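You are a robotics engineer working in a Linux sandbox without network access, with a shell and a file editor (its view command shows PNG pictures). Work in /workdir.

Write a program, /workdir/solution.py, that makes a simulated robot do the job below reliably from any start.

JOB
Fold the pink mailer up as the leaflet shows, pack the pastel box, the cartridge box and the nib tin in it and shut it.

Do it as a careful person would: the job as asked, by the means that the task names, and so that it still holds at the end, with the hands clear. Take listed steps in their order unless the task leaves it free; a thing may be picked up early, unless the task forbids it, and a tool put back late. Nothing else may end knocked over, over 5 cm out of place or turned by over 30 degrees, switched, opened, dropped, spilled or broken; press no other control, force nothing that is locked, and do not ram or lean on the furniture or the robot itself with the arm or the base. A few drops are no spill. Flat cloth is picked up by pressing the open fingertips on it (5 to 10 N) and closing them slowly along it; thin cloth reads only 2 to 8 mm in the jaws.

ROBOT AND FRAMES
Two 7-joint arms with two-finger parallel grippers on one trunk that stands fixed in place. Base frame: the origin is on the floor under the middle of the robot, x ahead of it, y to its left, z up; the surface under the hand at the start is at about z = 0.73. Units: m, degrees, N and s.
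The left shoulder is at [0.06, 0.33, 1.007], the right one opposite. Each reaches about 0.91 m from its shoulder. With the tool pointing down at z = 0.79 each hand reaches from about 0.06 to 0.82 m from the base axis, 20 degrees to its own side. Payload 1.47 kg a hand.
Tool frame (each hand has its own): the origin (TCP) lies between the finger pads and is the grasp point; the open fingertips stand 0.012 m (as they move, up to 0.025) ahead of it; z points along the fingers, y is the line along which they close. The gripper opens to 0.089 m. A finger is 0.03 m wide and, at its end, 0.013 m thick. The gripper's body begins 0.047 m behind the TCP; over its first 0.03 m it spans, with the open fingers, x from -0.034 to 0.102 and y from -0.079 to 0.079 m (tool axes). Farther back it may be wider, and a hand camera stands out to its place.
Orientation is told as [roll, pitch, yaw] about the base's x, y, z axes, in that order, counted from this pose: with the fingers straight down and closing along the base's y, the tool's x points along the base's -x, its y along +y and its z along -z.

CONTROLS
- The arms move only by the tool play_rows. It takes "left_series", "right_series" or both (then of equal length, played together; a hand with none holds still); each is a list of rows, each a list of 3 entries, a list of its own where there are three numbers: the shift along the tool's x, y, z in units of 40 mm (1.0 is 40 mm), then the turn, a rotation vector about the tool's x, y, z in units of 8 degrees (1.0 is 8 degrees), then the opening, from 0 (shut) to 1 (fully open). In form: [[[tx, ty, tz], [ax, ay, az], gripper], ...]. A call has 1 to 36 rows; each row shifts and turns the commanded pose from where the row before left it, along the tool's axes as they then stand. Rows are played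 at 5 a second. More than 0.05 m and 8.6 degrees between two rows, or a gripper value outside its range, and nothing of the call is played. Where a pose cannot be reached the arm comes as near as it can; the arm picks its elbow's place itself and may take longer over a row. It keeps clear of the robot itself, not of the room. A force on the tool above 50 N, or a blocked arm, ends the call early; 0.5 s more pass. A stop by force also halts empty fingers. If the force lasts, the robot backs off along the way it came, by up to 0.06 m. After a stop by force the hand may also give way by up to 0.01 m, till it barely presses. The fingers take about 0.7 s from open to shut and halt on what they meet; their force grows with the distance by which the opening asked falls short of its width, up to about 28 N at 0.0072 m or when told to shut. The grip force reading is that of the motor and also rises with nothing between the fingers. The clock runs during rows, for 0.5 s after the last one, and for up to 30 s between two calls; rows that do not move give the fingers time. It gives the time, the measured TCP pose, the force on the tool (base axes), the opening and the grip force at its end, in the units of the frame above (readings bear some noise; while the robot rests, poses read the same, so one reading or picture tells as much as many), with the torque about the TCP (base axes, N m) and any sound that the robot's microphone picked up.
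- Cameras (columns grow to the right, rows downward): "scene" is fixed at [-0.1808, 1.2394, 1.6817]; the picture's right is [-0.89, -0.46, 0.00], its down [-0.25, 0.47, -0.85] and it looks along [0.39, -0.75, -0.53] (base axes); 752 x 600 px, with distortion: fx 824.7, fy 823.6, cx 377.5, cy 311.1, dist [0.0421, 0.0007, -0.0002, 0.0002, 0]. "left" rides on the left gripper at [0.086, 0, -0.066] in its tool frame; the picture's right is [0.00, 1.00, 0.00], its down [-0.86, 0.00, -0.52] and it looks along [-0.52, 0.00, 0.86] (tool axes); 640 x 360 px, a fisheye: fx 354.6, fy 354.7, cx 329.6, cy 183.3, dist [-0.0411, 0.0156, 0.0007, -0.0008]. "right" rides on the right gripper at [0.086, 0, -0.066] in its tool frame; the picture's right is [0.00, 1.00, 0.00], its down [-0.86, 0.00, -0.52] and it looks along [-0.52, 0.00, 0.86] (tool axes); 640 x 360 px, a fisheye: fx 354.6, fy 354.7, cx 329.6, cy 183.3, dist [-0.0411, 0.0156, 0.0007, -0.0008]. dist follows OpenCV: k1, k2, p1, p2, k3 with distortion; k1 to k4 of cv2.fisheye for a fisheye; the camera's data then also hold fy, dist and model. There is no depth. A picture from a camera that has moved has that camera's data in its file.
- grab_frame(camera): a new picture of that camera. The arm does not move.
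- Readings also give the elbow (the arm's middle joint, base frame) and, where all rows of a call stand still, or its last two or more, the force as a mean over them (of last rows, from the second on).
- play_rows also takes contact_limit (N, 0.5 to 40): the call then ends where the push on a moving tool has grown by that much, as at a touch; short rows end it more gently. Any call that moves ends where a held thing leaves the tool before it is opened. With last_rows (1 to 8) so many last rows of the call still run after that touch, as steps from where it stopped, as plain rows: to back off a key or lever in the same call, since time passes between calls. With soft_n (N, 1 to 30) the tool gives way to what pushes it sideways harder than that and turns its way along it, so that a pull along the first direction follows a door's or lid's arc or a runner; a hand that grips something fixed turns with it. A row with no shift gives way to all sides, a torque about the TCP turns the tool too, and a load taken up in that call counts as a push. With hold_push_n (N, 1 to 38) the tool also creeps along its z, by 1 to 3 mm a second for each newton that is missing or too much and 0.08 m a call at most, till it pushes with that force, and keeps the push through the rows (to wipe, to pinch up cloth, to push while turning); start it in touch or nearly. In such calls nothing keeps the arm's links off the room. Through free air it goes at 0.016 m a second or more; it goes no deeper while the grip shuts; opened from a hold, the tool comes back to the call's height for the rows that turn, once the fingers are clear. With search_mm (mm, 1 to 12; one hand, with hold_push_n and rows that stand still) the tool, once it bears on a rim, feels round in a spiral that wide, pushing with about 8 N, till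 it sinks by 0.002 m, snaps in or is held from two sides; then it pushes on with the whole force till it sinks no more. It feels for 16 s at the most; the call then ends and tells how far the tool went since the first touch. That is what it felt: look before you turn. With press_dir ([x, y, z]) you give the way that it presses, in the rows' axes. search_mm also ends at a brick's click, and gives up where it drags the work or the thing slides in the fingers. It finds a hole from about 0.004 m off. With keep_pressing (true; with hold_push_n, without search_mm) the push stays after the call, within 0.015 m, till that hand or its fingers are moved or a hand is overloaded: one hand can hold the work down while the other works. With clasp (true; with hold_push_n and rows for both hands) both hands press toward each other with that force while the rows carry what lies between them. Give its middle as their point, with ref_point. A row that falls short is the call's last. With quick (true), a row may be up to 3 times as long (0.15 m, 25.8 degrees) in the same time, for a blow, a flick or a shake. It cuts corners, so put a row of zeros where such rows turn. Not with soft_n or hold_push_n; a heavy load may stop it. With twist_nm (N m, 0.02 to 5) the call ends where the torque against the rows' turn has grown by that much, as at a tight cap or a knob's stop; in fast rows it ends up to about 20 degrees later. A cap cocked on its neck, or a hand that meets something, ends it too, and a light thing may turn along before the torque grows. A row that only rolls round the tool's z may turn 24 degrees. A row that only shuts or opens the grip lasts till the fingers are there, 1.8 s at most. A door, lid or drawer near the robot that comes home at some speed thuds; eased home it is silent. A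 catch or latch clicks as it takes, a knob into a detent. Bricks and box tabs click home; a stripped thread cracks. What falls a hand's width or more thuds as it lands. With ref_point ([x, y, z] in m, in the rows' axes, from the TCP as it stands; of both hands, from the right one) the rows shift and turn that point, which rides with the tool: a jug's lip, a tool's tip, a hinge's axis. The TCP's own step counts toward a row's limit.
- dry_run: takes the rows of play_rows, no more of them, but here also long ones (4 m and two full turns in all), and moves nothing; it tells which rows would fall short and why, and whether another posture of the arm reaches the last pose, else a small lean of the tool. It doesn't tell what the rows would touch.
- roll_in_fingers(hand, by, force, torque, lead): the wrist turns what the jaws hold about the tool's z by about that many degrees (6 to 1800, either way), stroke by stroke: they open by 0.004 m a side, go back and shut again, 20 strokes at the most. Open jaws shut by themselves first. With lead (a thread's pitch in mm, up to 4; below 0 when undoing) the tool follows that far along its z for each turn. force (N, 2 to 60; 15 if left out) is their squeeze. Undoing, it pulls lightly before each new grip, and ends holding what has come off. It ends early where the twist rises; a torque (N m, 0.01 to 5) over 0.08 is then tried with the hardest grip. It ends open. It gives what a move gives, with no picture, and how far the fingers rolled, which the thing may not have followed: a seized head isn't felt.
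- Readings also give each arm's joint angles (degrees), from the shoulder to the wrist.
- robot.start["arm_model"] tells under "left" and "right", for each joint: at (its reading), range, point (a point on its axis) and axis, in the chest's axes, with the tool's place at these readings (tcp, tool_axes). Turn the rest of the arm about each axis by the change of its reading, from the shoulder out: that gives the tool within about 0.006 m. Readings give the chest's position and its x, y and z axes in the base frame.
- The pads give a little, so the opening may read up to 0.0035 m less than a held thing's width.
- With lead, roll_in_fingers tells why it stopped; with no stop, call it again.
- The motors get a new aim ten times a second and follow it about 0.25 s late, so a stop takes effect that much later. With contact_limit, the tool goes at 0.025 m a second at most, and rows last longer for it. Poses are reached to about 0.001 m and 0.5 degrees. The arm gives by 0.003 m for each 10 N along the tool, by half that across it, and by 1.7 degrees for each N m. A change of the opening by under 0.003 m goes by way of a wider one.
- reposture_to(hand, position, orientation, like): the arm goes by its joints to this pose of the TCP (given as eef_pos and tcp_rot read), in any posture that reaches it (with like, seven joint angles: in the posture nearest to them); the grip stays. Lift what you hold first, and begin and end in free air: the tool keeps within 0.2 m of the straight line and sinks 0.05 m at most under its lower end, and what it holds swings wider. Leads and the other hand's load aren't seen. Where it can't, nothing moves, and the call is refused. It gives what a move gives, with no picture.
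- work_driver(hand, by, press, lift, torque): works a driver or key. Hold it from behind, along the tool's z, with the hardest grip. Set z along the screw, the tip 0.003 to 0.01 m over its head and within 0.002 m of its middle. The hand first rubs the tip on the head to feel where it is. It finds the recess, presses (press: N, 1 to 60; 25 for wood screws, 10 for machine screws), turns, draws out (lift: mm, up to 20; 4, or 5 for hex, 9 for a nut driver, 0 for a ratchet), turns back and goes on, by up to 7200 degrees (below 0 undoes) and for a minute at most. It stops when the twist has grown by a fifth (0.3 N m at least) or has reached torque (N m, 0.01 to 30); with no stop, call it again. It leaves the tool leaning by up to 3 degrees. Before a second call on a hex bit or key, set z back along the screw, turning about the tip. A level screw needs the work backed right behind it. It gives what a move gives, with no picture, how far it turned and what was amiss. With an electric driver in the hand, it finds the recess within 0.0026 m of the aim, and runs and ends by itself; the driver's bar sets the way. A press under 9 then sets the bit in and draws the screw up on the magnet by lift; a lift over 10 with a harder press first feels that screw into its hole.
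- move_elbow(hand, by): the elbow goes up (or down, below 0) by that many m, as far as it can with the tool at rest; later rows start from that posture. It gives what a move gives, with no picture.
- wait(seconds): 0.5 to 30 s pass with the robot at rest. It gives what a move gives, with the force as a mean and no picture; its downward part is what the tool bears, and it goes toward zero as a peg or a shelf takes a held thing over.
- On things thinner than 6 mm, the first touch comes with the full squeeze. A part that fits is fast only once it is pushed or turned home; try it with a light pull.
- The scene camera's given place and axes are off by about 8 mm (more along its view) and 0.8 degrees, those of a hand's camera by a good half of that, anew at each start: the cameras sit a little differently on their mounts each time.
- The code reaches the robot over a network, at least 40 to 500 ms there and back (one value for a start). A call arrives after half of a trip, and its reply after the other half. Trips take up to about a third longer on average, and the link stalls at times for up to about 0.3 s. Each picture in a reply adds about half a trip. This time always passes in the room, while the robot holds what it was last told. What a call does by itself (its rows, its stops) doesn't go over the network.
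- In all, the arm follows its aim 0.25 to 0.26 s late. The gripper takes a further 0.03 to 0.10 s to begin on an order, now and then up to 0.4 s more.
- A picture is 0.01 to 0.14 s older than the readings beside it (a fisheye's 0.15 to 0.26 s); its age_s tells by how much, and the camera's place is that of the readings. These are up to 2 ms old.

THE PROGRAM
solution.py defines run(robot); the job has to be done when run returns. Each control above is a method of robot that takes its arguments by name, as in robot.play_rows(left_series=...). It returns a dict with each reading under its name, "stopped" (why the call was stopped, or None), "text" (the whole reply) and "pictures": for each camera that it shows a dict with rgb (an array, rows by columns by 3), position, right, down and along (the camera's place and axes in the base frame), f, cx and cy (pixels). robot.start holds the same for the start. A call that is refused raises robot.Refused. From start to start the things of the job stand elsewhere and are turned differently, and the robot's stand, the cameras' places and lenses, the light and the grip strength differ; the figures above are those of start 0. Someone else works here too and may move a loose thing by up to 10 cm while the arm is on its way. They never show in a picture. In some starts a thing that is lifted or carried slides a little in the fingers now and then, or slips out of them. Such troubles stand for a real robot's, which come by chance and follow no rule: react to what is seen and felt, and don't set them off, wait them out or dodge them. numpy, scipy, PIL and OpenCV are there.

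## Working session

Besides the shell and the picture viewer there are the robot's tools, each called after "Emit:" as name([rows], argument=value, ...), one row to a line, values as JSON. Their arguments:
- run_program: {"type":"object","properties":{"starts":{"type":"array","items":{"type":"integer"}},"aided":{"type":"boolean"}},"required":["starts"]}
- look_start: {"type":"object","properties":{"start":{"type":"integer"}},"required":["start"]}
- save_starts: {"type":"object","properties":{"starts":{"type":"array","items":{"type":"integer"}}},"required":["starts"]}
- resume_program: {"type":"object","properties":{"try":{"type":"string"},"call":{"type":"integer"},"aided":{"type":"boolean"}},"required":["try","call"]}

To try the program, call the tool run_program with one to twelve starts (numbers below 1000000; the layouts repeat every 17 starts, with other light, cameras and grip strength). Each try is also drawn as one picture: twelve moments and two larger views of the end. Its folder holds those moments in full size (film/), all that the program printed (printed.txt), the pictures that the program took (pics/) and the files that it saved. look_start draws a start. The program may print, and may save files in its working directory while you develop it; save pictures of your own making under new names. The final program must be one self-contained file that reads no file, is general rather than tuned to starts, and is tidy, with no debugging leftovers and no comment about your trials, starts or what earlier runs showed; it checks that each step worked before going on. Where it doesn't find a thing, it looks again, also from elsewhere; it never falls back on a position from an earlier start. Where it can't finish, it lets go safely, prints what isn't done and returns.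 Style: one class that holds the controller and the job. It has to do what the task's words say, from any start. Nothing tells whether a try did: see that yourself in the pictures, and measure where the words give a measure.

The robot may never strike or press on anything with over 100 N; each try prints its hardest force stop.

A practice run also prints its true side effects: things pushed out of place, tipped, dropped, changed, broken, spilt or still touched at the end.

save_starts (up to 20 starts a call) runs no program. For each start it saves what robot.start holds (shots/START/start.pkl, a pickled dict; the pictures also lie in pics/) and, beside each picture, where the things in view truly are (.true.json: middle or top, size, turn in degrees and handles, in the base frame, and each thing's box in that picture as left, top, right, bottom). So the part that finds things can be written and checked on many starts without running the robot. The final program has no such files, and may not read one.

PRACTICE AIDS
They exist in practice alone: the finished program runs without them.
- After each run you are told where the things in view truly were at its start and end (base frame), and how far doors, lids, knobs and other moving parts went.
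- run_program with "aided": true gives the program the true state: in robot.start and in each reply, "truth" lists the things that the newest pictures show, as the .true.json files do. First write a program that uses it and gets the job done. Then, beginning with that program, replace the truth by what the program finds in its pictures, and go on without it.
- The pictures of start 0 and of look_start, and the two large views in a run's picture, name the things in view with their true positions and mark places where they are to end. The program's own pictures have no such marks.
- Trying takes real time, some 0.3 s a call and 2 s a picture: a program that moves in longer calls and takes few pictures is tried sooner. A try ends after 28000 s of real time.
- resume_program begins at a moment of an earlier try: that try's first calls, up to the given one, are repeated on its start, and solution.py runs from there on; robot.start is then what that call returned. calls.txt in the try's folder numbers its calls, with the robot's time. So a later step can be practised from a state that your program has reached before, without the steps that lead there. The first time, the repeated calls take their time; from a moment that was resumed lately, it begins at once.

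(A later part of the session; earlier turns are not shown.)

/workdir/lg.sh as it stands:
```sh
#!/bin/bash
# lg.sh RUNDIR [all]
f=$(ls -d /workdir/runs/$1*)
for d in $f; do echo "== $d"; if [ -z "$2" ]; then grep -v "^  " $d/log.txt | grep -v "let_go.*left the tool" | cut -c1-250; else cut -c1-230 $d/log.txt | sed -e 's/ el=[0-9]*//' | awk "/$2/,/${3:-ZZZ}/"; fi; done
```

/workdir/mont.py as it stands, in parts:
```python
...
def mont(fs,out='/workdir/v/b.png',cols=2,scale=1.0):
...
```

```bash
cd /workdir; ls runs/129_start47/pics | tail -30 | tr '\n' ' '; cat mont.py; ./lg.sh 129_start47 'THING 330' 'Traceback' | cut -c1-200
```

```text
366_left.json 366_left.png 372_left.json 372_left.png 378_left.json 378_left.png 385_left.json 385_left.png 394_left.json 394_left.png 402_left.json 402_left.png 406_left.json 406_left.png 408_left.json 408_left.png 416_left.json 416_left.png 423_left.json 423_left.png 432_left.json 432_left.png 441_left.json 441_left.png 450_left.json 450_left.png 459_left.json 459_left.png 460_scene.json 460_scene.png import sys,glob,cv2,numpy as np
def mont(fs,out='/workdir/v/b.png',cols=2,scale=1.0):
    ims=[cv2.imread(f) for f in fs]
    h=max(i.shape[0] for i in ims); w=max(i.shape[1] for i in ims)
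    o=[]
    for f,i in zip(fs,ims):
        c=np.zeros((h,w,3),np.uint8); c[:i.shape[0],:i.shape[1]]=i
        cv2.putText(c,f.split('/')[-1][:-4],(4,16),0,0.55,(0,255,255),1,cv2.LINE_AA); o.append(c)
    while len(o)%cols: o.append(np.zeros((h,w,3),np.uint8))
    m=np.vstack([np.hstack(o[i:i+cols]) for i in range(0,len(o),cols)])
    if scale!=1: m=cv2.resize(m,None,fx=scale,fy=scale,interpolation=cv2.INTER_AREA if scale<1 else cv2.INTER_CUBIC)
    cv2.imwrite(out,m)
if __name__=='__main__':
    run=glob.glob('/workdir/runs/%03d_*'%int(sys.argv[1]))[0]
    pat=sys.argv[2] if len(sys.argv)>2 else '*'
    fs=sorted(sum([glob.glob(run+'/pics/'+p+'.png') for p in pat.split(',')],[]))
    fs=[f for f in fs if '/000_' not in f or pat!='*']
    mont(fs,cols=int(sys.argv[3]) if len(sys.argv)>3 else 2,scale=float(sys.argv[4]) if len(sys.argv)>4 else 1)
== /workdir/runs/129_start47
THING 330 pastel box pick:709<pack_thing:1322 [779.2 206.   90. ] 0.95 ([0.779, 0.208, 0.739], -90.0, 0)
  331 l t=805 pick:715<pack_thing:1322 tip=[-307.1  286.    32.3] err=[0.7 2.2 2.2] F=[ 0.2 -1.   0.3] gap=72.4 q=[2, 75, 7, 29, 5, 75, 93] oF=[-0.2  0.2 -0.4]
  332 l t=806 pick:716<pack_thing:1322 tip=[-306.8  286.7   13.3] err=[1.1 2.8 3.2] F=[ 0.1 -1.7  1.5] gap=72.4 q=[2, 76, 7, 31, 5, 72, 93] oF=[ 0.7 -0.4 -0.1]
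  333 l t=809 pick:717<pack_thing:1322 tip=[-307.1  284.3   10.7] err=[ 1.   0.6 -0.8] F=[ 0.1 -0.  -0.6] gap=50.0 q=[2, 75, 7, 32, 5, 72, 92] oF=[0.1 0.1 0.2]
  334 l t=810 pick:719<pack_thing:1322 tip=[-308.4  284.    50.6] err=[-0.3  0.2 -0.9] F=[ 0.7 -0.1 -1.4] gap=50.0 q=[2, 73, 7, 30, 5, 77, 93] oF=[-0.6 -0.6  0.8]
  335 l t=814 fly:388<stow:766 tip=[-234.4  -48.4   90.3] err=[0.4 1.  1.3] F=[-0.6 -0.1 -0.3] gap=50.0 q=[-42, -10, 69, 148, 10, 25, -162] oF=[ 0.  -1.1  0.1]
  336 l t=818 stow:767<pack_thing:1324 tip=[-13.  -15.5  38.2] err=[0.8 0.9 2.2] F=[-0.4 -0.5 -1.1] gap=50.0 q=[-93, -37, 136, 113, 30, 34, -154] oF=[-0.6 -0.2 -0.7]
INHAND 337 pastel box off [ 2.9  0.8 -0.9] yaw 0 tilt 11
  338 l t=820 trim:401<set_down:727 tip=[-13.2 -15.5  38.4] err=[0.6 0.9 2.4] F=[-0.1  0.2 -0.6] gap=50.0 q=[-92, -37, 136, 113, 30, 34, -154] oF=[0.2 0.  0. ]
  339 l t=821 trim:401<set_down:727 tip=[-14.  -16.4  36. ] err=[0.4 1.  2.4] F=[ 0.6 -0.3 -0.2] gap=50.0 q=[-93, -37, 136, 113, 30, 34, -154] oF=[ 0.  -0.1 -0.1]
!  340 left set_down:728<stow:768 stopped in row 6 (left hand): the force on the tool changed by as much as was asked; the commanded pose now lies on the row's line, as far along as the tool got
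  340 l t=823 set_down:728<stow:768 tip=[-13.7 -16.4  21.2] err=[0. 0. 0.] F=[ 0.4 -0.1 -1. ] gap=50.0 q=[-94, -39, 138, 113, 32, 32, -155] oF=[0.1 0.6 0.2]
  341 r t=824 set_down:728<stow:768 tip=[98.3 -2.6 40.6] err=[ 0.4 -0.5 -0.9] F=[0.4 0.6 0.6] gap=56.3 q=[6, 13, 8, 136, 36, 31, 74] oF=[ 0.7 -0.6  0.1]
  342 l t=826 set_down:731<stow:768 tip=[-13.4 -17.   38.2] err=[ 0.2 -0.3 -0.2] F=[-0.3  0.6 -1.1] gap=57.2 q=[-92, -37, 136, 113, 30, 33, -154] oF=[0.4 0.4 0.5]
  343 l t=828 leave_box:774<stow:769 tip=[-14.  -80.4 109.8] err=[-0.3 -0.4 -0.3] F=[0.6 0.5 0.7] gap=57.2 q=[-72, -24, 121, 122, 17, 39, -142] oF=[ 0.9  0.7 -0.3]
  344 l t=830 fly:388<packed_at:779 tip=[ -0.8  10.8 216.7] err=[-0.7  0.8 -0.5] F=[-0.2  0.4  0.1] gap=88.8 q=[-99, -36, 126, 82, 29, 76, -156] oF=[-0.2  0.1  0.1]
THING 345 pastel box packed_at:779<pack_thing:1325 [487.8 -63.3  -0.7] 0.95 ([0.487, -0.063, 0.742], -1.0, 0)
  346 l t=833 fly:388<shove:793 tip=[ -0.2 -80.4 109.3] err=[-0.1 -0.4 -0.7] F=[-1.  -0.1  1. ] gap=0.0 q=[-73, -25, 122, 119, 18, 40, -141] oF=[0.3 0.7 0.6]
  347 l t=835 shove:794<pack_aside:1336 tip=[19.6 -5.9 37.4] err=[-1.1 -0.5 -1.3] F=[0.5 0.4 0.4] gap=0.0 q=[-92, -43, 135, 104, 32, 39, -146] oF=[0.1 0.1 0.5]
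  348 l t=837 trim:401<shove:795 tip=[20.7 -6.1 27.2] err=[-0.  -0.7 -0.5] F=[-0.4  0.1  0.1] gap=0.0 q=[-93, -44, 136, 104, 33, 38, -146] oF=[-0.3  1.8 -0.3]
  349 l t=840 shove:796<pack_aside:1336 tip=[-10.2  -6.8  15.7] err=[-0.7 -1.5 -0. ] F=[ 0.5 -0.9  0.5] gap=0.0 q=[-95, -41, 138, 110, 32, 33, -149] oF=[ 0.2  1.  -0.2]
  350 l t=842 shove:797<pack_aside:1336 tip=[-4.9 -5.7 31.2] err=[-0.3 -0.4 -0.5] F=[0.5 0.6 0.1] gap=0.0 q=[-94, -40, 136, 109, 31, 35, -148] oF=[-0.3  0.4 -0.2]
  351 l t=843 leave_box:774<shove:798 tip=[ -3.9 -81.8 108.4] err=[ 0.6 -1.9 -1.6] F=[ 0.6  0.1 -0.1] gap=0.0 q=[-73, -24, 122, 120, 17, 40, -140] oF=[-0.8  0.1 -0.7]
  352 l t=846 fly:388<packed_at:779 tip=[  1.3  11.1 217.2] err=[ 1.3  1.1 -0. ] F=[ 0.3  0.2 -0.1] gap=88.7 q=[-100, -36, 127, 82, 29, 76, -155] oF=[-0.3  0.  -0.1]
THING 353 pastel box packed_at:779<pack_aside:1337 [488.8 -28.4   5.7] 0.94 ([0.488, -0.029, 0.742], 4.0, 0)
  354 l t=850 fly:388<make_way:628 tip=[-504.5  -99.7  278.9] err=[ 0.3 -0.1 -1.1] F=[-0.3 -0.2  0.1] gap=88.7 q=[-94, -53, 54, 128, 40, 90, 35] oF=[ 0.1 -0.1 -0.1]
  355 l t=853 fly:390<make_way:628 tip=[-505.4  -99.8  280. ] err=[-0.6 -0.2  0. ] F=[-0.5 -0.7 -0.2] gap=88.7 q=[-17, -24, 0, 131, 0, 73, 73] oF=[-0.4  1.2 -0.4]
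  356 l t=856 fly:388<pack_thing:1318 tip=[-141.   -70.1  199.7] err=[-1.  -0.1  2.5] F=[ 0.3  0.1 -0.2] gap=88.7 q=[-8, -4, 43, 124, 3, 58, 158] oF=[ 0.2  0.1 -0. ]
SEE 357 l pack_thing:1318<pack_aside:1334 [493.4 -57.2 -92.5] err [-0.8 -0.2 -0.3] q=0.95/0.3 fw=87/87 bw=85/88 l=3/-1 t=58/55 rfe=99/89 rbe=86/89 row=87/90 rwt=87/82 riw=97/98 rwi=95/94 lfe=95/ lbe=8
  358 l t=861 fly:388<pick:709 tip=[-200.   195.9  114.2] err=[-0.5 -0.6  0.2] F=[-0.1  0.1  0.1] gap=88.7 q=[-2, 50, 32, 67, -26, 69, 120] oF=[-0.2 -0.1 -0.2]
THING 359 cartridge box pick:709<pack_thing:1322 [698.5 125.2  90.5] 0.97 ([0.698, 0.125, 0.738], -89.0, 0)
  360 l t=863 pick:715<pack_thing:1322 tip=[-199.7  194.9   29.1] err=[ 0.5 -1.5  0.2] F=[-1.2 -1.2  0. ] gap=61.5 q=[-11, 56, 36, 77, -22, 53, 114] oF=[-0.2 -0.3  0.3]
  361 l t=864 pick:716<pack_thing:1322 tip=[-199.5  196.3    9.5] err=[ 0.8 -0.   0.6] F=[-0.8  0.2  0. ] gap=61.5 q=[-11, 58, 35, 77, -22, 51, 114] oF=[0.2 0.5 0. ]
  362 l t=866 pick:717<pack_thing:1322 tip=[-199.7  196.6   10.4] err=[0.8 0.3 0.6] F=[ 0.3  0.1 -0.4] gap=39.3 q=[-11, 57, 36, 77, -22, 52, 114] oF=[-0.2  0.4  0.1]
  363 l t=867 pick:719<pack_thing:1322 tip=[-199.8  196.8   50.1] err=[0.7 0.5 0.3] F=[ 0.2  0.2 -1.2] gap=39.3 q=[-11, 53, 36, 76, -20, 55, 114] oF=[-0.4 -0.5 -0.7]
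  364 l t=871 fly:388<stow:766 tip=[-235.3  -39.1   88. ] err=[-0.3  0.   0.6] F=[-0.7  0.3  0.7] gap=39.3 q=[-69, 53, 95, 140, -74, 60, -110] oF=[ 0.1  0.6 -0.4]
  365 l t=876 stow:767<pack_thing:1324 tip=[ 23.8 -12.9  34.9] err=[ 0.8 -0.8  0.4] F=[0.3 0.3 0.4] gap=39.3 q=[-7, 58, 68, 104, -75, 63, -92] oF=[0.2 0.4 0.1]
INHAND 366 cartridge box off [ 0.2  0.9 -2.5] yaw 0 tilt 0
  367 l t=877 trim:401<set_down:727 tip=[ 23.1 -12.9  34.7] err=[ 0.1 -0.8  0.2] F=[ 0.1 -0.  -0.1] gap=39.3 q=[-7, 58, 68, 105, -75, 63, -92] oF=[ 0.  -0.1  0.1]
!  368 left set_down:728<stow:768 stopped in row 5 (left hand): the force on the tool changed by as much as was asked; the commanded pose now lies on the row's line, as far along as the tool got
  368 l t=879 set_down:728<stow:768 tip=[ 23.7 -12.8  24. ] err=[0. 0. 0.] F=[ 0.2 -0.6  0.3] gap=39.3 q=[-7, 60, 68, 104, -77, 63, -91] oF=[-0.2  0.6  0. ]
  369 r t=880 set_down:728<stow:768 tip=[117.8  -3.3  42. ] err=[0.1 0.1 0.5] F=[ 0.3  0.3 -0.1] gap=56.3 q=[6, 12, 8, 136, 35, 31, 74] oF=[ 0.7 -0.1  0.2]
  370 l t=882 set_down:731<stow:768 tip=[ 22.4 -12.3  40.4] err=[-1.2  0.6 -0.6] F=[0.5 0.8 0.1] gap=47.4 q=[-8, 58, 69, 104, -75, 64, -92] oF=[-0.3  0.3  1.5]
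  371 l t=884 leave_box:774<stow:769 tip=[ 22.3 -79.  109.8] err=[-1.4  0.9 -0.3] F=[-0.   0.5 -0.2] gap=47.4 q=[-14, 50, 81, 114, -67, 68, -88] oF=[-0.7 -0.3  0. ]
  372 l t=886 fly:388<packed_at:779 tip=[ -0.5  11.9 216.9] err=[-0.6  1.9 -0.1] F=[-0.   0.6  0.1] gap=88.3 q=[-9, 54, 82, 83, -53, 88, -112] oF=[-0.1 -0.2  0.1]
THING 373 cartridge box packed_at:779<pack_thing:1325 [489.6 -79.2  -1.5] 0.94 ([0.488, -0.08, 0.741], -2.0, 0)
  374 l t=889 fly:388<shove:793 tip=[ -0.7 -79.5 108.8] err=[-0.7  0.7 -1.2] F=[0.1 0.  1.1] gap=0.0 q=[-20, 48, 83, 118, -66, 66, -90] oF=[ 0.3 -0.5  0.5]
  375 l t=891 shove:794<pack_aside:1336 tip=[-7.9 -4.5 37. ] err=[-0.5  0.8 -0.7] F=[-0.5 -1.1  1.5] gap=0.0 q=[-14, 58, 71, 108, -76, 63, -100] oF=[-0.3  0.2 -0.4]
  376 l t=893 trim:401<shove:795 tip=[-8.  -4.4 27.6] err=[-0.6  0.7  0.9] F=[-1.  -1.   2.8] gap=0.0 q=[-13, 58, 70, 109, -77, 62, -99] oF=[ 0.4  0.3 -0.2]
  377 l t=894 trim:401<shove:795 tip=[-7.6 -4.9 26.2] err=[-0.9  1.   0.4] F=[-0.6 -1.1  2.6] gap=0.0 q=[-13, 58, 69, 109, -77, 62, -99] oF=[-0.3  0.4  0.1]
  378 l t=897 shove:796<pack_aside:1336 tip=[15.6 -2.8 24.2] err=[-2.   3.  10.3] F=[-9.9 -2.1 21. ] gap=0.0 q=[-8, 60, 68, 104, -77, 63, -99] oF=[ 4.8  0.6 -0.3]
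  379 l t=898 shove:797<pack_aside:1336 tip=[12.2 -5.9 30. ] err=[-0.5  0.1  0.2] F=[ 0.  -1.1  2. ] gap=0.0 q=[-9, 59, 68, 105, -76, 62, -99] oF=[-0.3  0.1  0.2]
  380 l t=900 leave_box:774<shove:798 tip=[ 11.6 -80.2 110.5] err=[-1.1 -0.3  0.5] F=[0.6 0.8 0.5] gap=0.0 q=[-17, 49, 82, 116, -67, 68, -89] oF=[ 0.2 -0.1  0.1]
  381 l t=903 fly:388<packed_at:779 tip=[ -1.1   7.7 217.8] err=[-1.1 -2.2  0.6] F=[-0.2  0.4  0.1] gap=88.7 q=[-10, 54, 82, 84, -53, 88, -112] oF=[ 0.1 -0.2  0.2]
THING 382 cartridge box packed_at:779<pack_aside:1337 [492.8 -93.6   0.8] 0.93 ([0.491, -0.094, 0.741], 2.0, 0)
  383 l t=906 fly:388<shove:793 tip=[ -0.3 -80.4 109.6] err=[-0.3 -0.3 -0.4] F=[0.4 1.2 0.9] gap=0.3 q=[-19, 48, 83, 118, -66, 66, -90] oF=[-0.1 -0.1  0.4]
  384 l t=908 shove:794<pack_aside:1336 tip=[ 5.9 -5.1 36.7] err=[ 0.1  0.4 -1. ] F=[-0.1  0.5  0.6] gap=0.3 q=[-11, 58, 69, 106, -75, 63, -100] oF=[-0.8 -0.7  0. ]
  385 l t=909 trim:401<shove:795 tip=[ 5.7 -4.6 26.4] err=[-0.   0.8 -0.3] F=[-0.1  0.3  0.7] gap=0.3 q=[-10, 59, 69, 106, -76, 62, -100] oF=[-0.5  1.3  0. ]
  386 l t=912 shove:796<pack_aside:1336 tip=[19.3 -3.8 23.8] err=[2.1 1.5 9.1] F=[-2.6 -1.1 13.8] gap=0.3 q=[-8, 60, 68, 104, -76, 62, -99] oF=[ 3.8  1.7 -0.2]
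  387 l t=913 shove:797<pack_aside:1336 tip=[11.4 -5.6 29.8] err=[-0.7 -0.2 -0.9] F=[0.1 0.  0.4] gap=0.3 q=[-9, 59, 68, 105, -75, 62, -100] oF=[ 0.7  0.2 -0.7]
  388 l t=915 leave_box:774<shove:798 tip=[ 11.8 -81.2 108.9] err=[-0.2 -1.2 -1.1] F=[-0.2  0.7  0.3] gap=0.3 q=[-17, 49, 82, 116, -67, 67, -89] oF=[-1.2  0.5  0.1]
  389 l t=918 fly:388<packed_at:779 tip=[ -1.4   9.8 215.6] err=[-1.5 -0.2 -1.6] F=[-0.1  0.3 -0. ] gap=88.8 q=[-10, 54, 82, 84, -53, 87, -112] oF=[ 0.2  0.1 -0.1]
THING 390 cartridge box packed_at:779<pack_aside:1337 [493.2 -97.6   2.1] 0.91 ([0.492, -0.097, 0.741], 5.0, 0)
  391 l t=921 fly:388<shove:793 tip=[  0.4 -80.  110.2] err=[0.4 0.1 0.2] F=[0.  0.  0.5] gap=0.0 q=[-19, 48, 83, 118, -66, 66, -90] oF=[ 0.4  0.7 -1. ]
  392 l t=923 shove:794<pack_aside:1336 tip=[ 8.8 -5.  36.7] err=[-0.3  0.4 -1. ] F=[-0.5 -0.3 -0.3] gap=0.0 q=[-10, 58, 69, 106, -74, 63, -100] oF=[0.3 0.  0.3]
  393 l t=924 trim:401<shove:795 tip=[ 9.2 -5.3 25.5] err=[ 0.1  0.1 -1.2] F=[-0.1  0.5  0.1] gap=0.0 q=[-10, 59, 68, 105, -76, 62, -99] oF=[ 0.9  0.5 -0.1]
  394 l t=925 trim:401<shove:795 tip=[ 9.3 -5.5 26.8] err=[ 0.3  0.  -1.1] F=[ 0.7 -0.7  0.1] gap=0.0 q=[-10, 59, 68, 105, -76, 63, -99] oF=[ 1.  -0.2 -0.2]
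  395 l t=928 shove:796<pack_aside:1336 tip=[17.4 -5.2 23.7] err=[0.5 0.4 7.8] F=[-4.4 -1.2 14.7] gap=0.0 q=[-8, 60, 68, 104, -76, 62, -99] oF=[ 0.9  0.  -1.3]
  396 l t=929 shove:797<pack_aside:1336 tip=[11.7 -6.5 31.1] err=[-0.2 -1.  -0.8] F=[ 1.   0.3 -0.3] gap=0.0 q=[-9, 58, 68, 105, -75, 63, -99] oF=[ 0.7  0.2 -0.5]
  397 l t=931 leave_box:774<shove:798 tip=[ 10.3 -80.  110.2] err=[-1.5  0.1  0.2] F=[-0.4  0.8  0.7] gap=0.0 q=[-17, 48, 82, 116, -66, 67, -89] oF=[-0.   0.2 -0.5]
  398 l t=933 fly:388<packed_at:779 tip=[ -1.2   9.2 217.5] err=[-1.2 -0.7  0.3] F=[-0.   0.3 -0.3] gap=88.8 q=[-10, 53, 81, 84, -52, 87, -112] oF=[-0.  -0.4  0.1]
THING 399 cartridge box packed_at:779<pack_aside:1337 [ 493.4 -100.5    1.1] 0.90 ([0.492, -0.1, 0.741], 4.0, 0)
  400 l t=936 fly:388<shove:793 tip=[  0.7 -80.8 109.4] err=[ 0.7 -0.8 -0.6] F=[-0.3  0.6  0.4] gap=0.0 q=[-19, 48, 82, 118, -66, 66, -90] oF=[ 0.  -0.5  0. ]
  401 l t=939 shove:794<pack_aside:1336 tip=[12.5 -6.5 36.5] err=[ 0.  -1.2 -1.2] F=[-1.2  0.   0.4] gap=0.0 q=[-9, 58, 69, 105, -74, 63, -100] oF=[0.4 0.1 0. ]
  402 l t=940 trim:401<shove:795 tip=[11.7 -7.2 26.7] err=[-0.8 -1.8 -0. ] F=[-0.3 -0.1  0.6] gap=0.0 q=[-9, 58, 68, 106, -76, 62, -99] oF=[-0.7  0.8  0.4]
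  403 l t=941 trim:401<shove:795 tip=[13.3 -5.3 25.9] err=[ 0.1 -1.7 -0.8] F=[ 0.  -0.4 -0.4] gap=0.0 q=[-9, 59, 68, 105, -75, 62, -99] oF=[ 0.9 -0.1 -0.2]
  404 l t=944 shove:796<pack_aside:1336 tip=[18.7 -3.7 23.7] err=[ 0.8 -0.1  9. ] F=[-6.  -2.7 16.6] gap=0.0 q=[-7, 59, 67, 104, -75, 62, -99] oF=[ 0.4  1.  -0.7]
  405 l t=945 shove:797<pack_aside:1336 tip=[12.5 -4.9 30.5] err=[-0.4 -1.3 -0.2] F=[-0.3 -0.3 -0.1] gap=0.0 q=[-9, 59, 68, 105, -75, 62, -100] oF=[ 1.  -0.5 -0.1]
  406 l t=947 leave_box:774<shove:798 tip=[ 13.1 -80.3 109.8] err=[ 0.4 -0.2 -0.2] F=[ 0.2 -0.2 -0.9] gap=0.0 q=[-16, 48, 81, 116, -66, 67, -89] oF=[-0.2 -0.3 -1.1]
  407 l t=950 fly:388<packed_at:779 tip=[  0.1  10.3 218. ] err=[0.1 0.3 0.8] F=[-0.2  0.5  0.1] gap=88.8 q=[-9, 53, 82, 83, -52, 88, -113] oF=[-0.1  0.1 -0. ]
THING 408 cartridge box packed_at:779<pack_aside:1337 [ 493.9 -100.7    1.4] 0.91 ([0.492, -0.1, 0.741], 4.0, 0)
!  Traceback (most recent call last):
```

```bash
cd /workdir; for s in 47 41 44 45 46 48 49 59; do echo $s; ./lg.sh 129_start$s 'after fold_lid_flaps' 'SEE' | grep -v SEE | cut -c1-150; done; python3 -c "
from mont import mont
mont(['runs/129_start47/pics/%s_left.png'%n for n in ('394','408','423','459')]+['runs/129_start47/pics/460_scene.png'],cols=2)"; cat runs/129_start47/calls.txt | sed -n '300,312p' | cut -c1-200
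```

```text
47
== /workdir/runs/129_start47
MARK after fold_lid_flaps [] call 302 t 750.9 wall 720
  303 r t=753 fly:388<hold:416 tip=[131.2   0.6 148.1] err=[ 0.1  0.6 -0.3] F=[0.1 0.7 1. ] gap=55.9 q=[2, -1, 4, 132, 27, 50, 80] oF=[ 1.1  0.2 -0.1]
  304 r t=757 hold:417<pin_side:1185 tip=[96.8  0.8 54.4] err=[-0.6  2.2  4.9] F=[ 0.  -1.8  9.5] gap=56.6 q=[5, 11, 8, 135, 34, 34, 75] oF=[ 0.3 -0.4
  305 r t=758 hold:423<pin_side:1185 tip=[96.8  1.1 54.2] err=[-0.6  3.   9.9] F=[ 0.2 -3.2 18.6] gap=57.9 q=[5, 12, 8, 135, 35, 34, 74] oF=[0.3 0.2 0
  306 r t=759 hold:423<pin_side:1185 tip=[96.4  1.2 54.2] err=[-0.9  3.8 12.3] F=[ 0.6 -4.4 22.5] gap=57.9 q=[5, 12, 8, 135, 35, 34, 74] oF=[ 0.1 -0.3
  307 l t=764 fly:388<pack_thing:1318 tip=[-139.1  -68.9  197.7] err=[0.9 1.1 0.6] F=[-0.   0.2  0. ] gap=88.4 q=[23, -2, 14, 124, 0, 58, 160] oF=[ 0.
41
== /workdir/runs/129_start41
MARK after fold_lid_flaps [] call 302 t 764.8 wall 709
  303 r t=767 fly:388<hold:416 tip=[130.3  -0.5 147.2] err=[-0.9 -0.4 -1.2] F=[ 0.   0.  -0.2] gap=55.9 q=[9, 2, 5, 130, 27, 48, 86] oF=[ 0.8 -0.4  0.
  304 r t=770 hold:417<pin_side:1185 tip=[96.6  0.4 54.6] err=[-0.9  1.7  5.1] F=[-0.4 -0.7  8.2] gap=56.5 q=[12, 14, 8, 131, 34, 32, 81] oF=[-0.6  0.
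  305 r t=772 hold:423<pin_side:1185 tip=[95.6  0.5 54.3] err=[-1.8  2.1 10.3] F=[ 0.8 -2.7 19.2] gap=58.1 q=[11, 14, 8, 131, 34, 32, 80] oF=[ 0.1  0.
  306 r t=773 hold:423<pin_side:1185 tip=[95.3  0.8 54.3] err=[-2.3  3.  12.7] F=[ 0.7 -3.5 22.1] gap=57.8 q=[12, 14, 8, 131, 34, 32, 80] oF=[-0.5 -0.
  307 l t=778 fly:388<pack_thing:1318 tip=[-140.1  -71.4  197.8] err=[-0.1 -1.5  0.9] F=[0.2 0.1 0.1] gap=88.1 q=[15, -8, 16, 130, 2, 58, 154] oF=[ 0.
44
== /workdir/runs/129_start44
MARK after fold_lid_flaps [] call 279 t 682.1 wall 638
  280 r t=685 fly:388<hold:416 tip=[130.6  -0.1 148.2] err=[-0.6 -0.  -0.2] F=[-0.1  0.3  0.1] gap=55.9 q=[-4, 0, 3, 131, 25, 54, 71] oF=[-0.  -0.1  0
  281 r t=688 hold:417<pin_side:1185 tip=[96.9  1.1 54.5] err=[-0.3  2.6  5. ] F=[-0.3 -1.2  9.8] gap=56.7 q=[-1, 11, 6, 135, 32, 38, 66] oF=[-0.1 -0.
  282 r t=689 hold:423<pin_side:1185 tip=[97.4  1.1 54. ] err=[0.3 2.9 9.6] F=[-0.4 -3.  20.1] gap=58.2 q=[-1, 11, 6, 134, 32, 38, 66] oF=[ 0.4 -0.5  
  283 r t=690 hold:423<pin_side:1185 tip=[96.9  1.2 54.1] err=[-0.1  3.8 11.4] F=[-0.4 -3.9 21.2] gap=58.8 q=[-1, 11, 6, 134, 32, 38, 66] oF=[-0.2  0.
  284 l t=695 fly:388<pack_thing:1318 tip=[-139.5  -69.9  197.7] err=[0.4 0.  0.5] F=[ 0.2 -0.  -0.1] gap=88.7 q=[33, 3, 11, 118, -1, 59, 172] oF=[ 0.
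45
== /workdir/runs/129_start45
MARK after fold_lid_flaps [] call 293 t 703.8 wall 674
  294 r t=706 fly:388<hold:416 tip=[130.8   0.7 147.7] err=[-0.3  0.8 -0.8] F=[-1.   1.   0.9] gap=56.4 q=[3, -6, 4, 138, 27, 49, 79] oF=[ 0.  -0.1  0
  295 r t=710 hold:417<pin_side:1185 tip=[96.6  1.1 54.4] err=[-0.8  2.5  5. ] F=[ 0.8 -0.9  9.5] gap=56.1 q=[6, 7, 7, 141, 37, 32, 73] oF=[0.3 0.  0.
  296 r t=711 hold:423<pin_side:1185 tip=[97.   1.8 53.9] err=[-0.5  3.4  9.8] F=[ 0.4 -3.4 19.4] gap=57.0 q=[6, 7, 7, 140, 37, 33, 72] oF=[ 0.8 -0.5 
  297 r t=712 hold:423<pin_side:1185 tip=[96.6  1.5 54. ] err=[-1.   3.9 11.8] F=[ 0.9 -3.1 23. ] gap=58.2 q=[6, 7, 7, 140, 38, 32, 72] oF=[ 0.  -0.3 
  298 l t=717 fly:388<pack_thing:1318 tip=[-139.4  -68.8  197.8] err=[0.7 1.2 0.7] F=[-0.  -0.  -0.2] gap=88.5 q=[23, -5, 16, 127, 1, 58, 162] oF=[ 0.
46
== /workdir/runs/129_start46
MARK after fold_lid_flaps [] call 289 t 695.7 wall 681
  290 r t=699 fly:388<hold:416 tip=[131.1   1.3 149.3] err=[-0.1  1.4  1. ] F=[0.1 0.7 0.9] gap=55.7 q=[-4, -3, 3, 133, 26, 52, 75] oF=[ 0.9  0.8 -0.1
  291 r t=702 hold:417<pin_side:1185 tip=[97.3  0.  54.3] err=[0.  1.5 4.8] F=[ 0.1 -1.7  7.9] gap=56.7 q=[0, 9, 7, 137, 34, 36, 70] oF=[-0.1 -0.   0.
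  292 r t=704 hold:423<pin_side:1185 tip=[96.6  0.4 53.8] err=[-0.6  2.3 10.1] F=[ 0.7 -3.7 20.2] gap=57.3 q=[-1, 9, 7, 137, 35, 36, 68] oF=[ 0.2  0.3
  293 r t=705 hold:423<pin_side:1185 tip=[96.9  0.3 53.5] err=[-0.4  3.1 11.7] F=[-0.1 -5.4 23.9] gap=57.4 q=[-1, 9, 7, 137, 35, 36, 68] oF=[-0.3 -0.6
  294 l t=710 fly:388<pack_thing:1318 tip=[-139.3  -69.7  197.5] err=[0.7 0.3 0.3] F=[ 0.  -0.  -0.1] gap=88.7 q=[31, 4, 11, 117, -1, 59, 166] oF=[ 0.
48
== /workdir/runs/129_start48
MARK after fold_lid_flaps [] call 286 t 778.2 wall 733
  287 r t=781 fly:388<hold:416 tip=[130.2   1.3 149.2] err=[-1.   1.3  0.8] F=[-1.1 -0.8 -0.4] gap=55.9 q=[3, -2, 3, 132, 26, 50, 80] oF=[-0.   0.5 -0
  288 r t=784 hold:417<pin_side:1185 tip=[97.2  1.  54.1] err=[-0.2  2.4  4.6] F=[ 1.3 -0.2  6.5] gap=56.3 q=[6, 11, 7, 135, 34, 34, 75] oF=[ 0.1  0.4
  289 r t=786 hold:423<pin_side:1185 tip=[96.9  1.4 53.8] err=[-0.8  2.8 10.1] F=[ 0.9 -2.  16.5] gap=57.6 q=[5, 11, 7, 135, 35, 34, 74] oF=[-0.5 -0.8
  290 r t=788 hold:423<pin_side:1185 tip=[97.5  1.1 53.4] err=[-0.4  3.  12.6] F=[ 0.6 -4.1 20.5] gap=58.4 q=[5, 11, 7, 135, 36, 34, 73] oF=[-0.4 -0. 
  291 r t=789 hold:423<pin_side:1185 tip=[97.4  0.9 53.3] err=[-0.7  3.7 14.2] F=[ 0.6 -3.2 23.5] gap=59.2 q=[5, 11, 7, 135, 36, 33, 73] oF=[ 0.5 -0.7
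  292 l t=794 fly:388<pack_thing:1318 tip=[-140.1  -71.3  198.1] err=[-0.1 -1.3  1. ] F=[ 0.1 -0.1 -0.2] gap=88.5 q=[23, -2, 14, 123, 0, 58, 160] oF=[
49
== /workdir/runs/129_start49
MARK after fold_lid_flaps [] call 289 t 707.9 wall 674
  290 r t=710 fly:388<hold:416 tip=[131.3  -0.1 147.9] err=[ 0.2 -0.1 -0.4] F=[ 0.1 -0.4  0.3] gap=55.5 q=[7, -1, 7, 132, 27, 46, 87] oF=[-0.1  0.6  0
  291 r t=714 hold:417<pin_side:1185 tip=[96.2  1.3 55.1] err=[-1.4  2.5  5.6] F=[ 0.  -0.4  7.9] gap=56.7 q=[10, 13, 11, 134, 34, 30, 83] oF=[-0.4  0
  292 r t=715 hold:423<pin_side:1185 tip=[96.4  1.7 54.6] err=[-1.2  3.  10.8] F=[ 1.2 -2.9 17.7] gap=57.8 q=[10, 13, 11, 133, 34, 30, 82] oF=[0.2 0.1
  293 r t=716 hold:423<pin_side:1185 tip=[96.2  1.8 54.3] err=[-1.6  3.9 13.1] F=[ 0.1 -3.2 22.9] gap=58.3 q=[9, 13, 11, 133, 35, 30, 82] oF=[0.4 0.3 
  294 l t=721 fly:388<pack_thing:1318 tip=[-140.7  -70.3  197.6] err=[-0.8 -0.3  0.4] F=[ 0.1 -0.3  0.1] gap=88.6 q=[14, -8, 15, 130, 3, 58, 151] oF=[
59
== /workdir/runs/129_start59
MARK after fold_lid_flaps [] call 287 t 739.2 wall 718
  288 r t=742 fly:388<hold:416 tip=[132.2   0.1 148.6] err=[1.  0.1 0.2] F=[ 0.6  0.4 -0.8] gap=56.1 q=[8, 1, 6, 130, 27, 48, 85] oF=[0.6 0.1 0.2]
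  289 r t=745 hold:417<pin_side:1185 tip=[98.2  0.7 54.5] err=[0.7 2.  5. ] F=[-0.4 -0.4  7.6] gap=56.5 q=[10, 14, 10, 132, 33, 32, 80] oF=[-0.4  0.4 
  290 r t=747 hold:423<pin_side:1185 tip=[97.5  1.2 54. ] err=[ 0.1  2.7 10.2] F=[ 0.8 -4.3 17.8] gap=57.7 q=[10, 14, 10, 132, 34, 32, 80] oF=[ 1.1  0
  291 r t=748 hold:423<pin_side:1185 tip=[97.4  1.4 53.8] err=[-0.1  4.  12.7] F=[ 0.5 -4.9 25.1] gap=57.7 q=[10, 14, 10, 132, 34, 32, 79] oF=[ 1.  -0
  292 l t=753 fly:388<pack_thing:1318 tip=[-138.6  -70.1  197.3] err=[ 1.4 -0.1 -0. ] F=[-0.  -0.1  0.1] gap=88.9 q=[13, -9, 18, 131, 3, 57, 155] oF=[
300 749.1 s play_rows
301 749.2 s grab_frame
302 750.9 s wait
303 753.4 s play_rows
304 756.6 s play_rows
305 758.1 s play_rows
306 759.4 s play_rows
307 764.1 s play_rows
308 764.2 s grab_frame
309 768.8 s play_rows
310 769.0 s grab_frame
311 770.6 s play_rows
312 772.6 s play_rows
```

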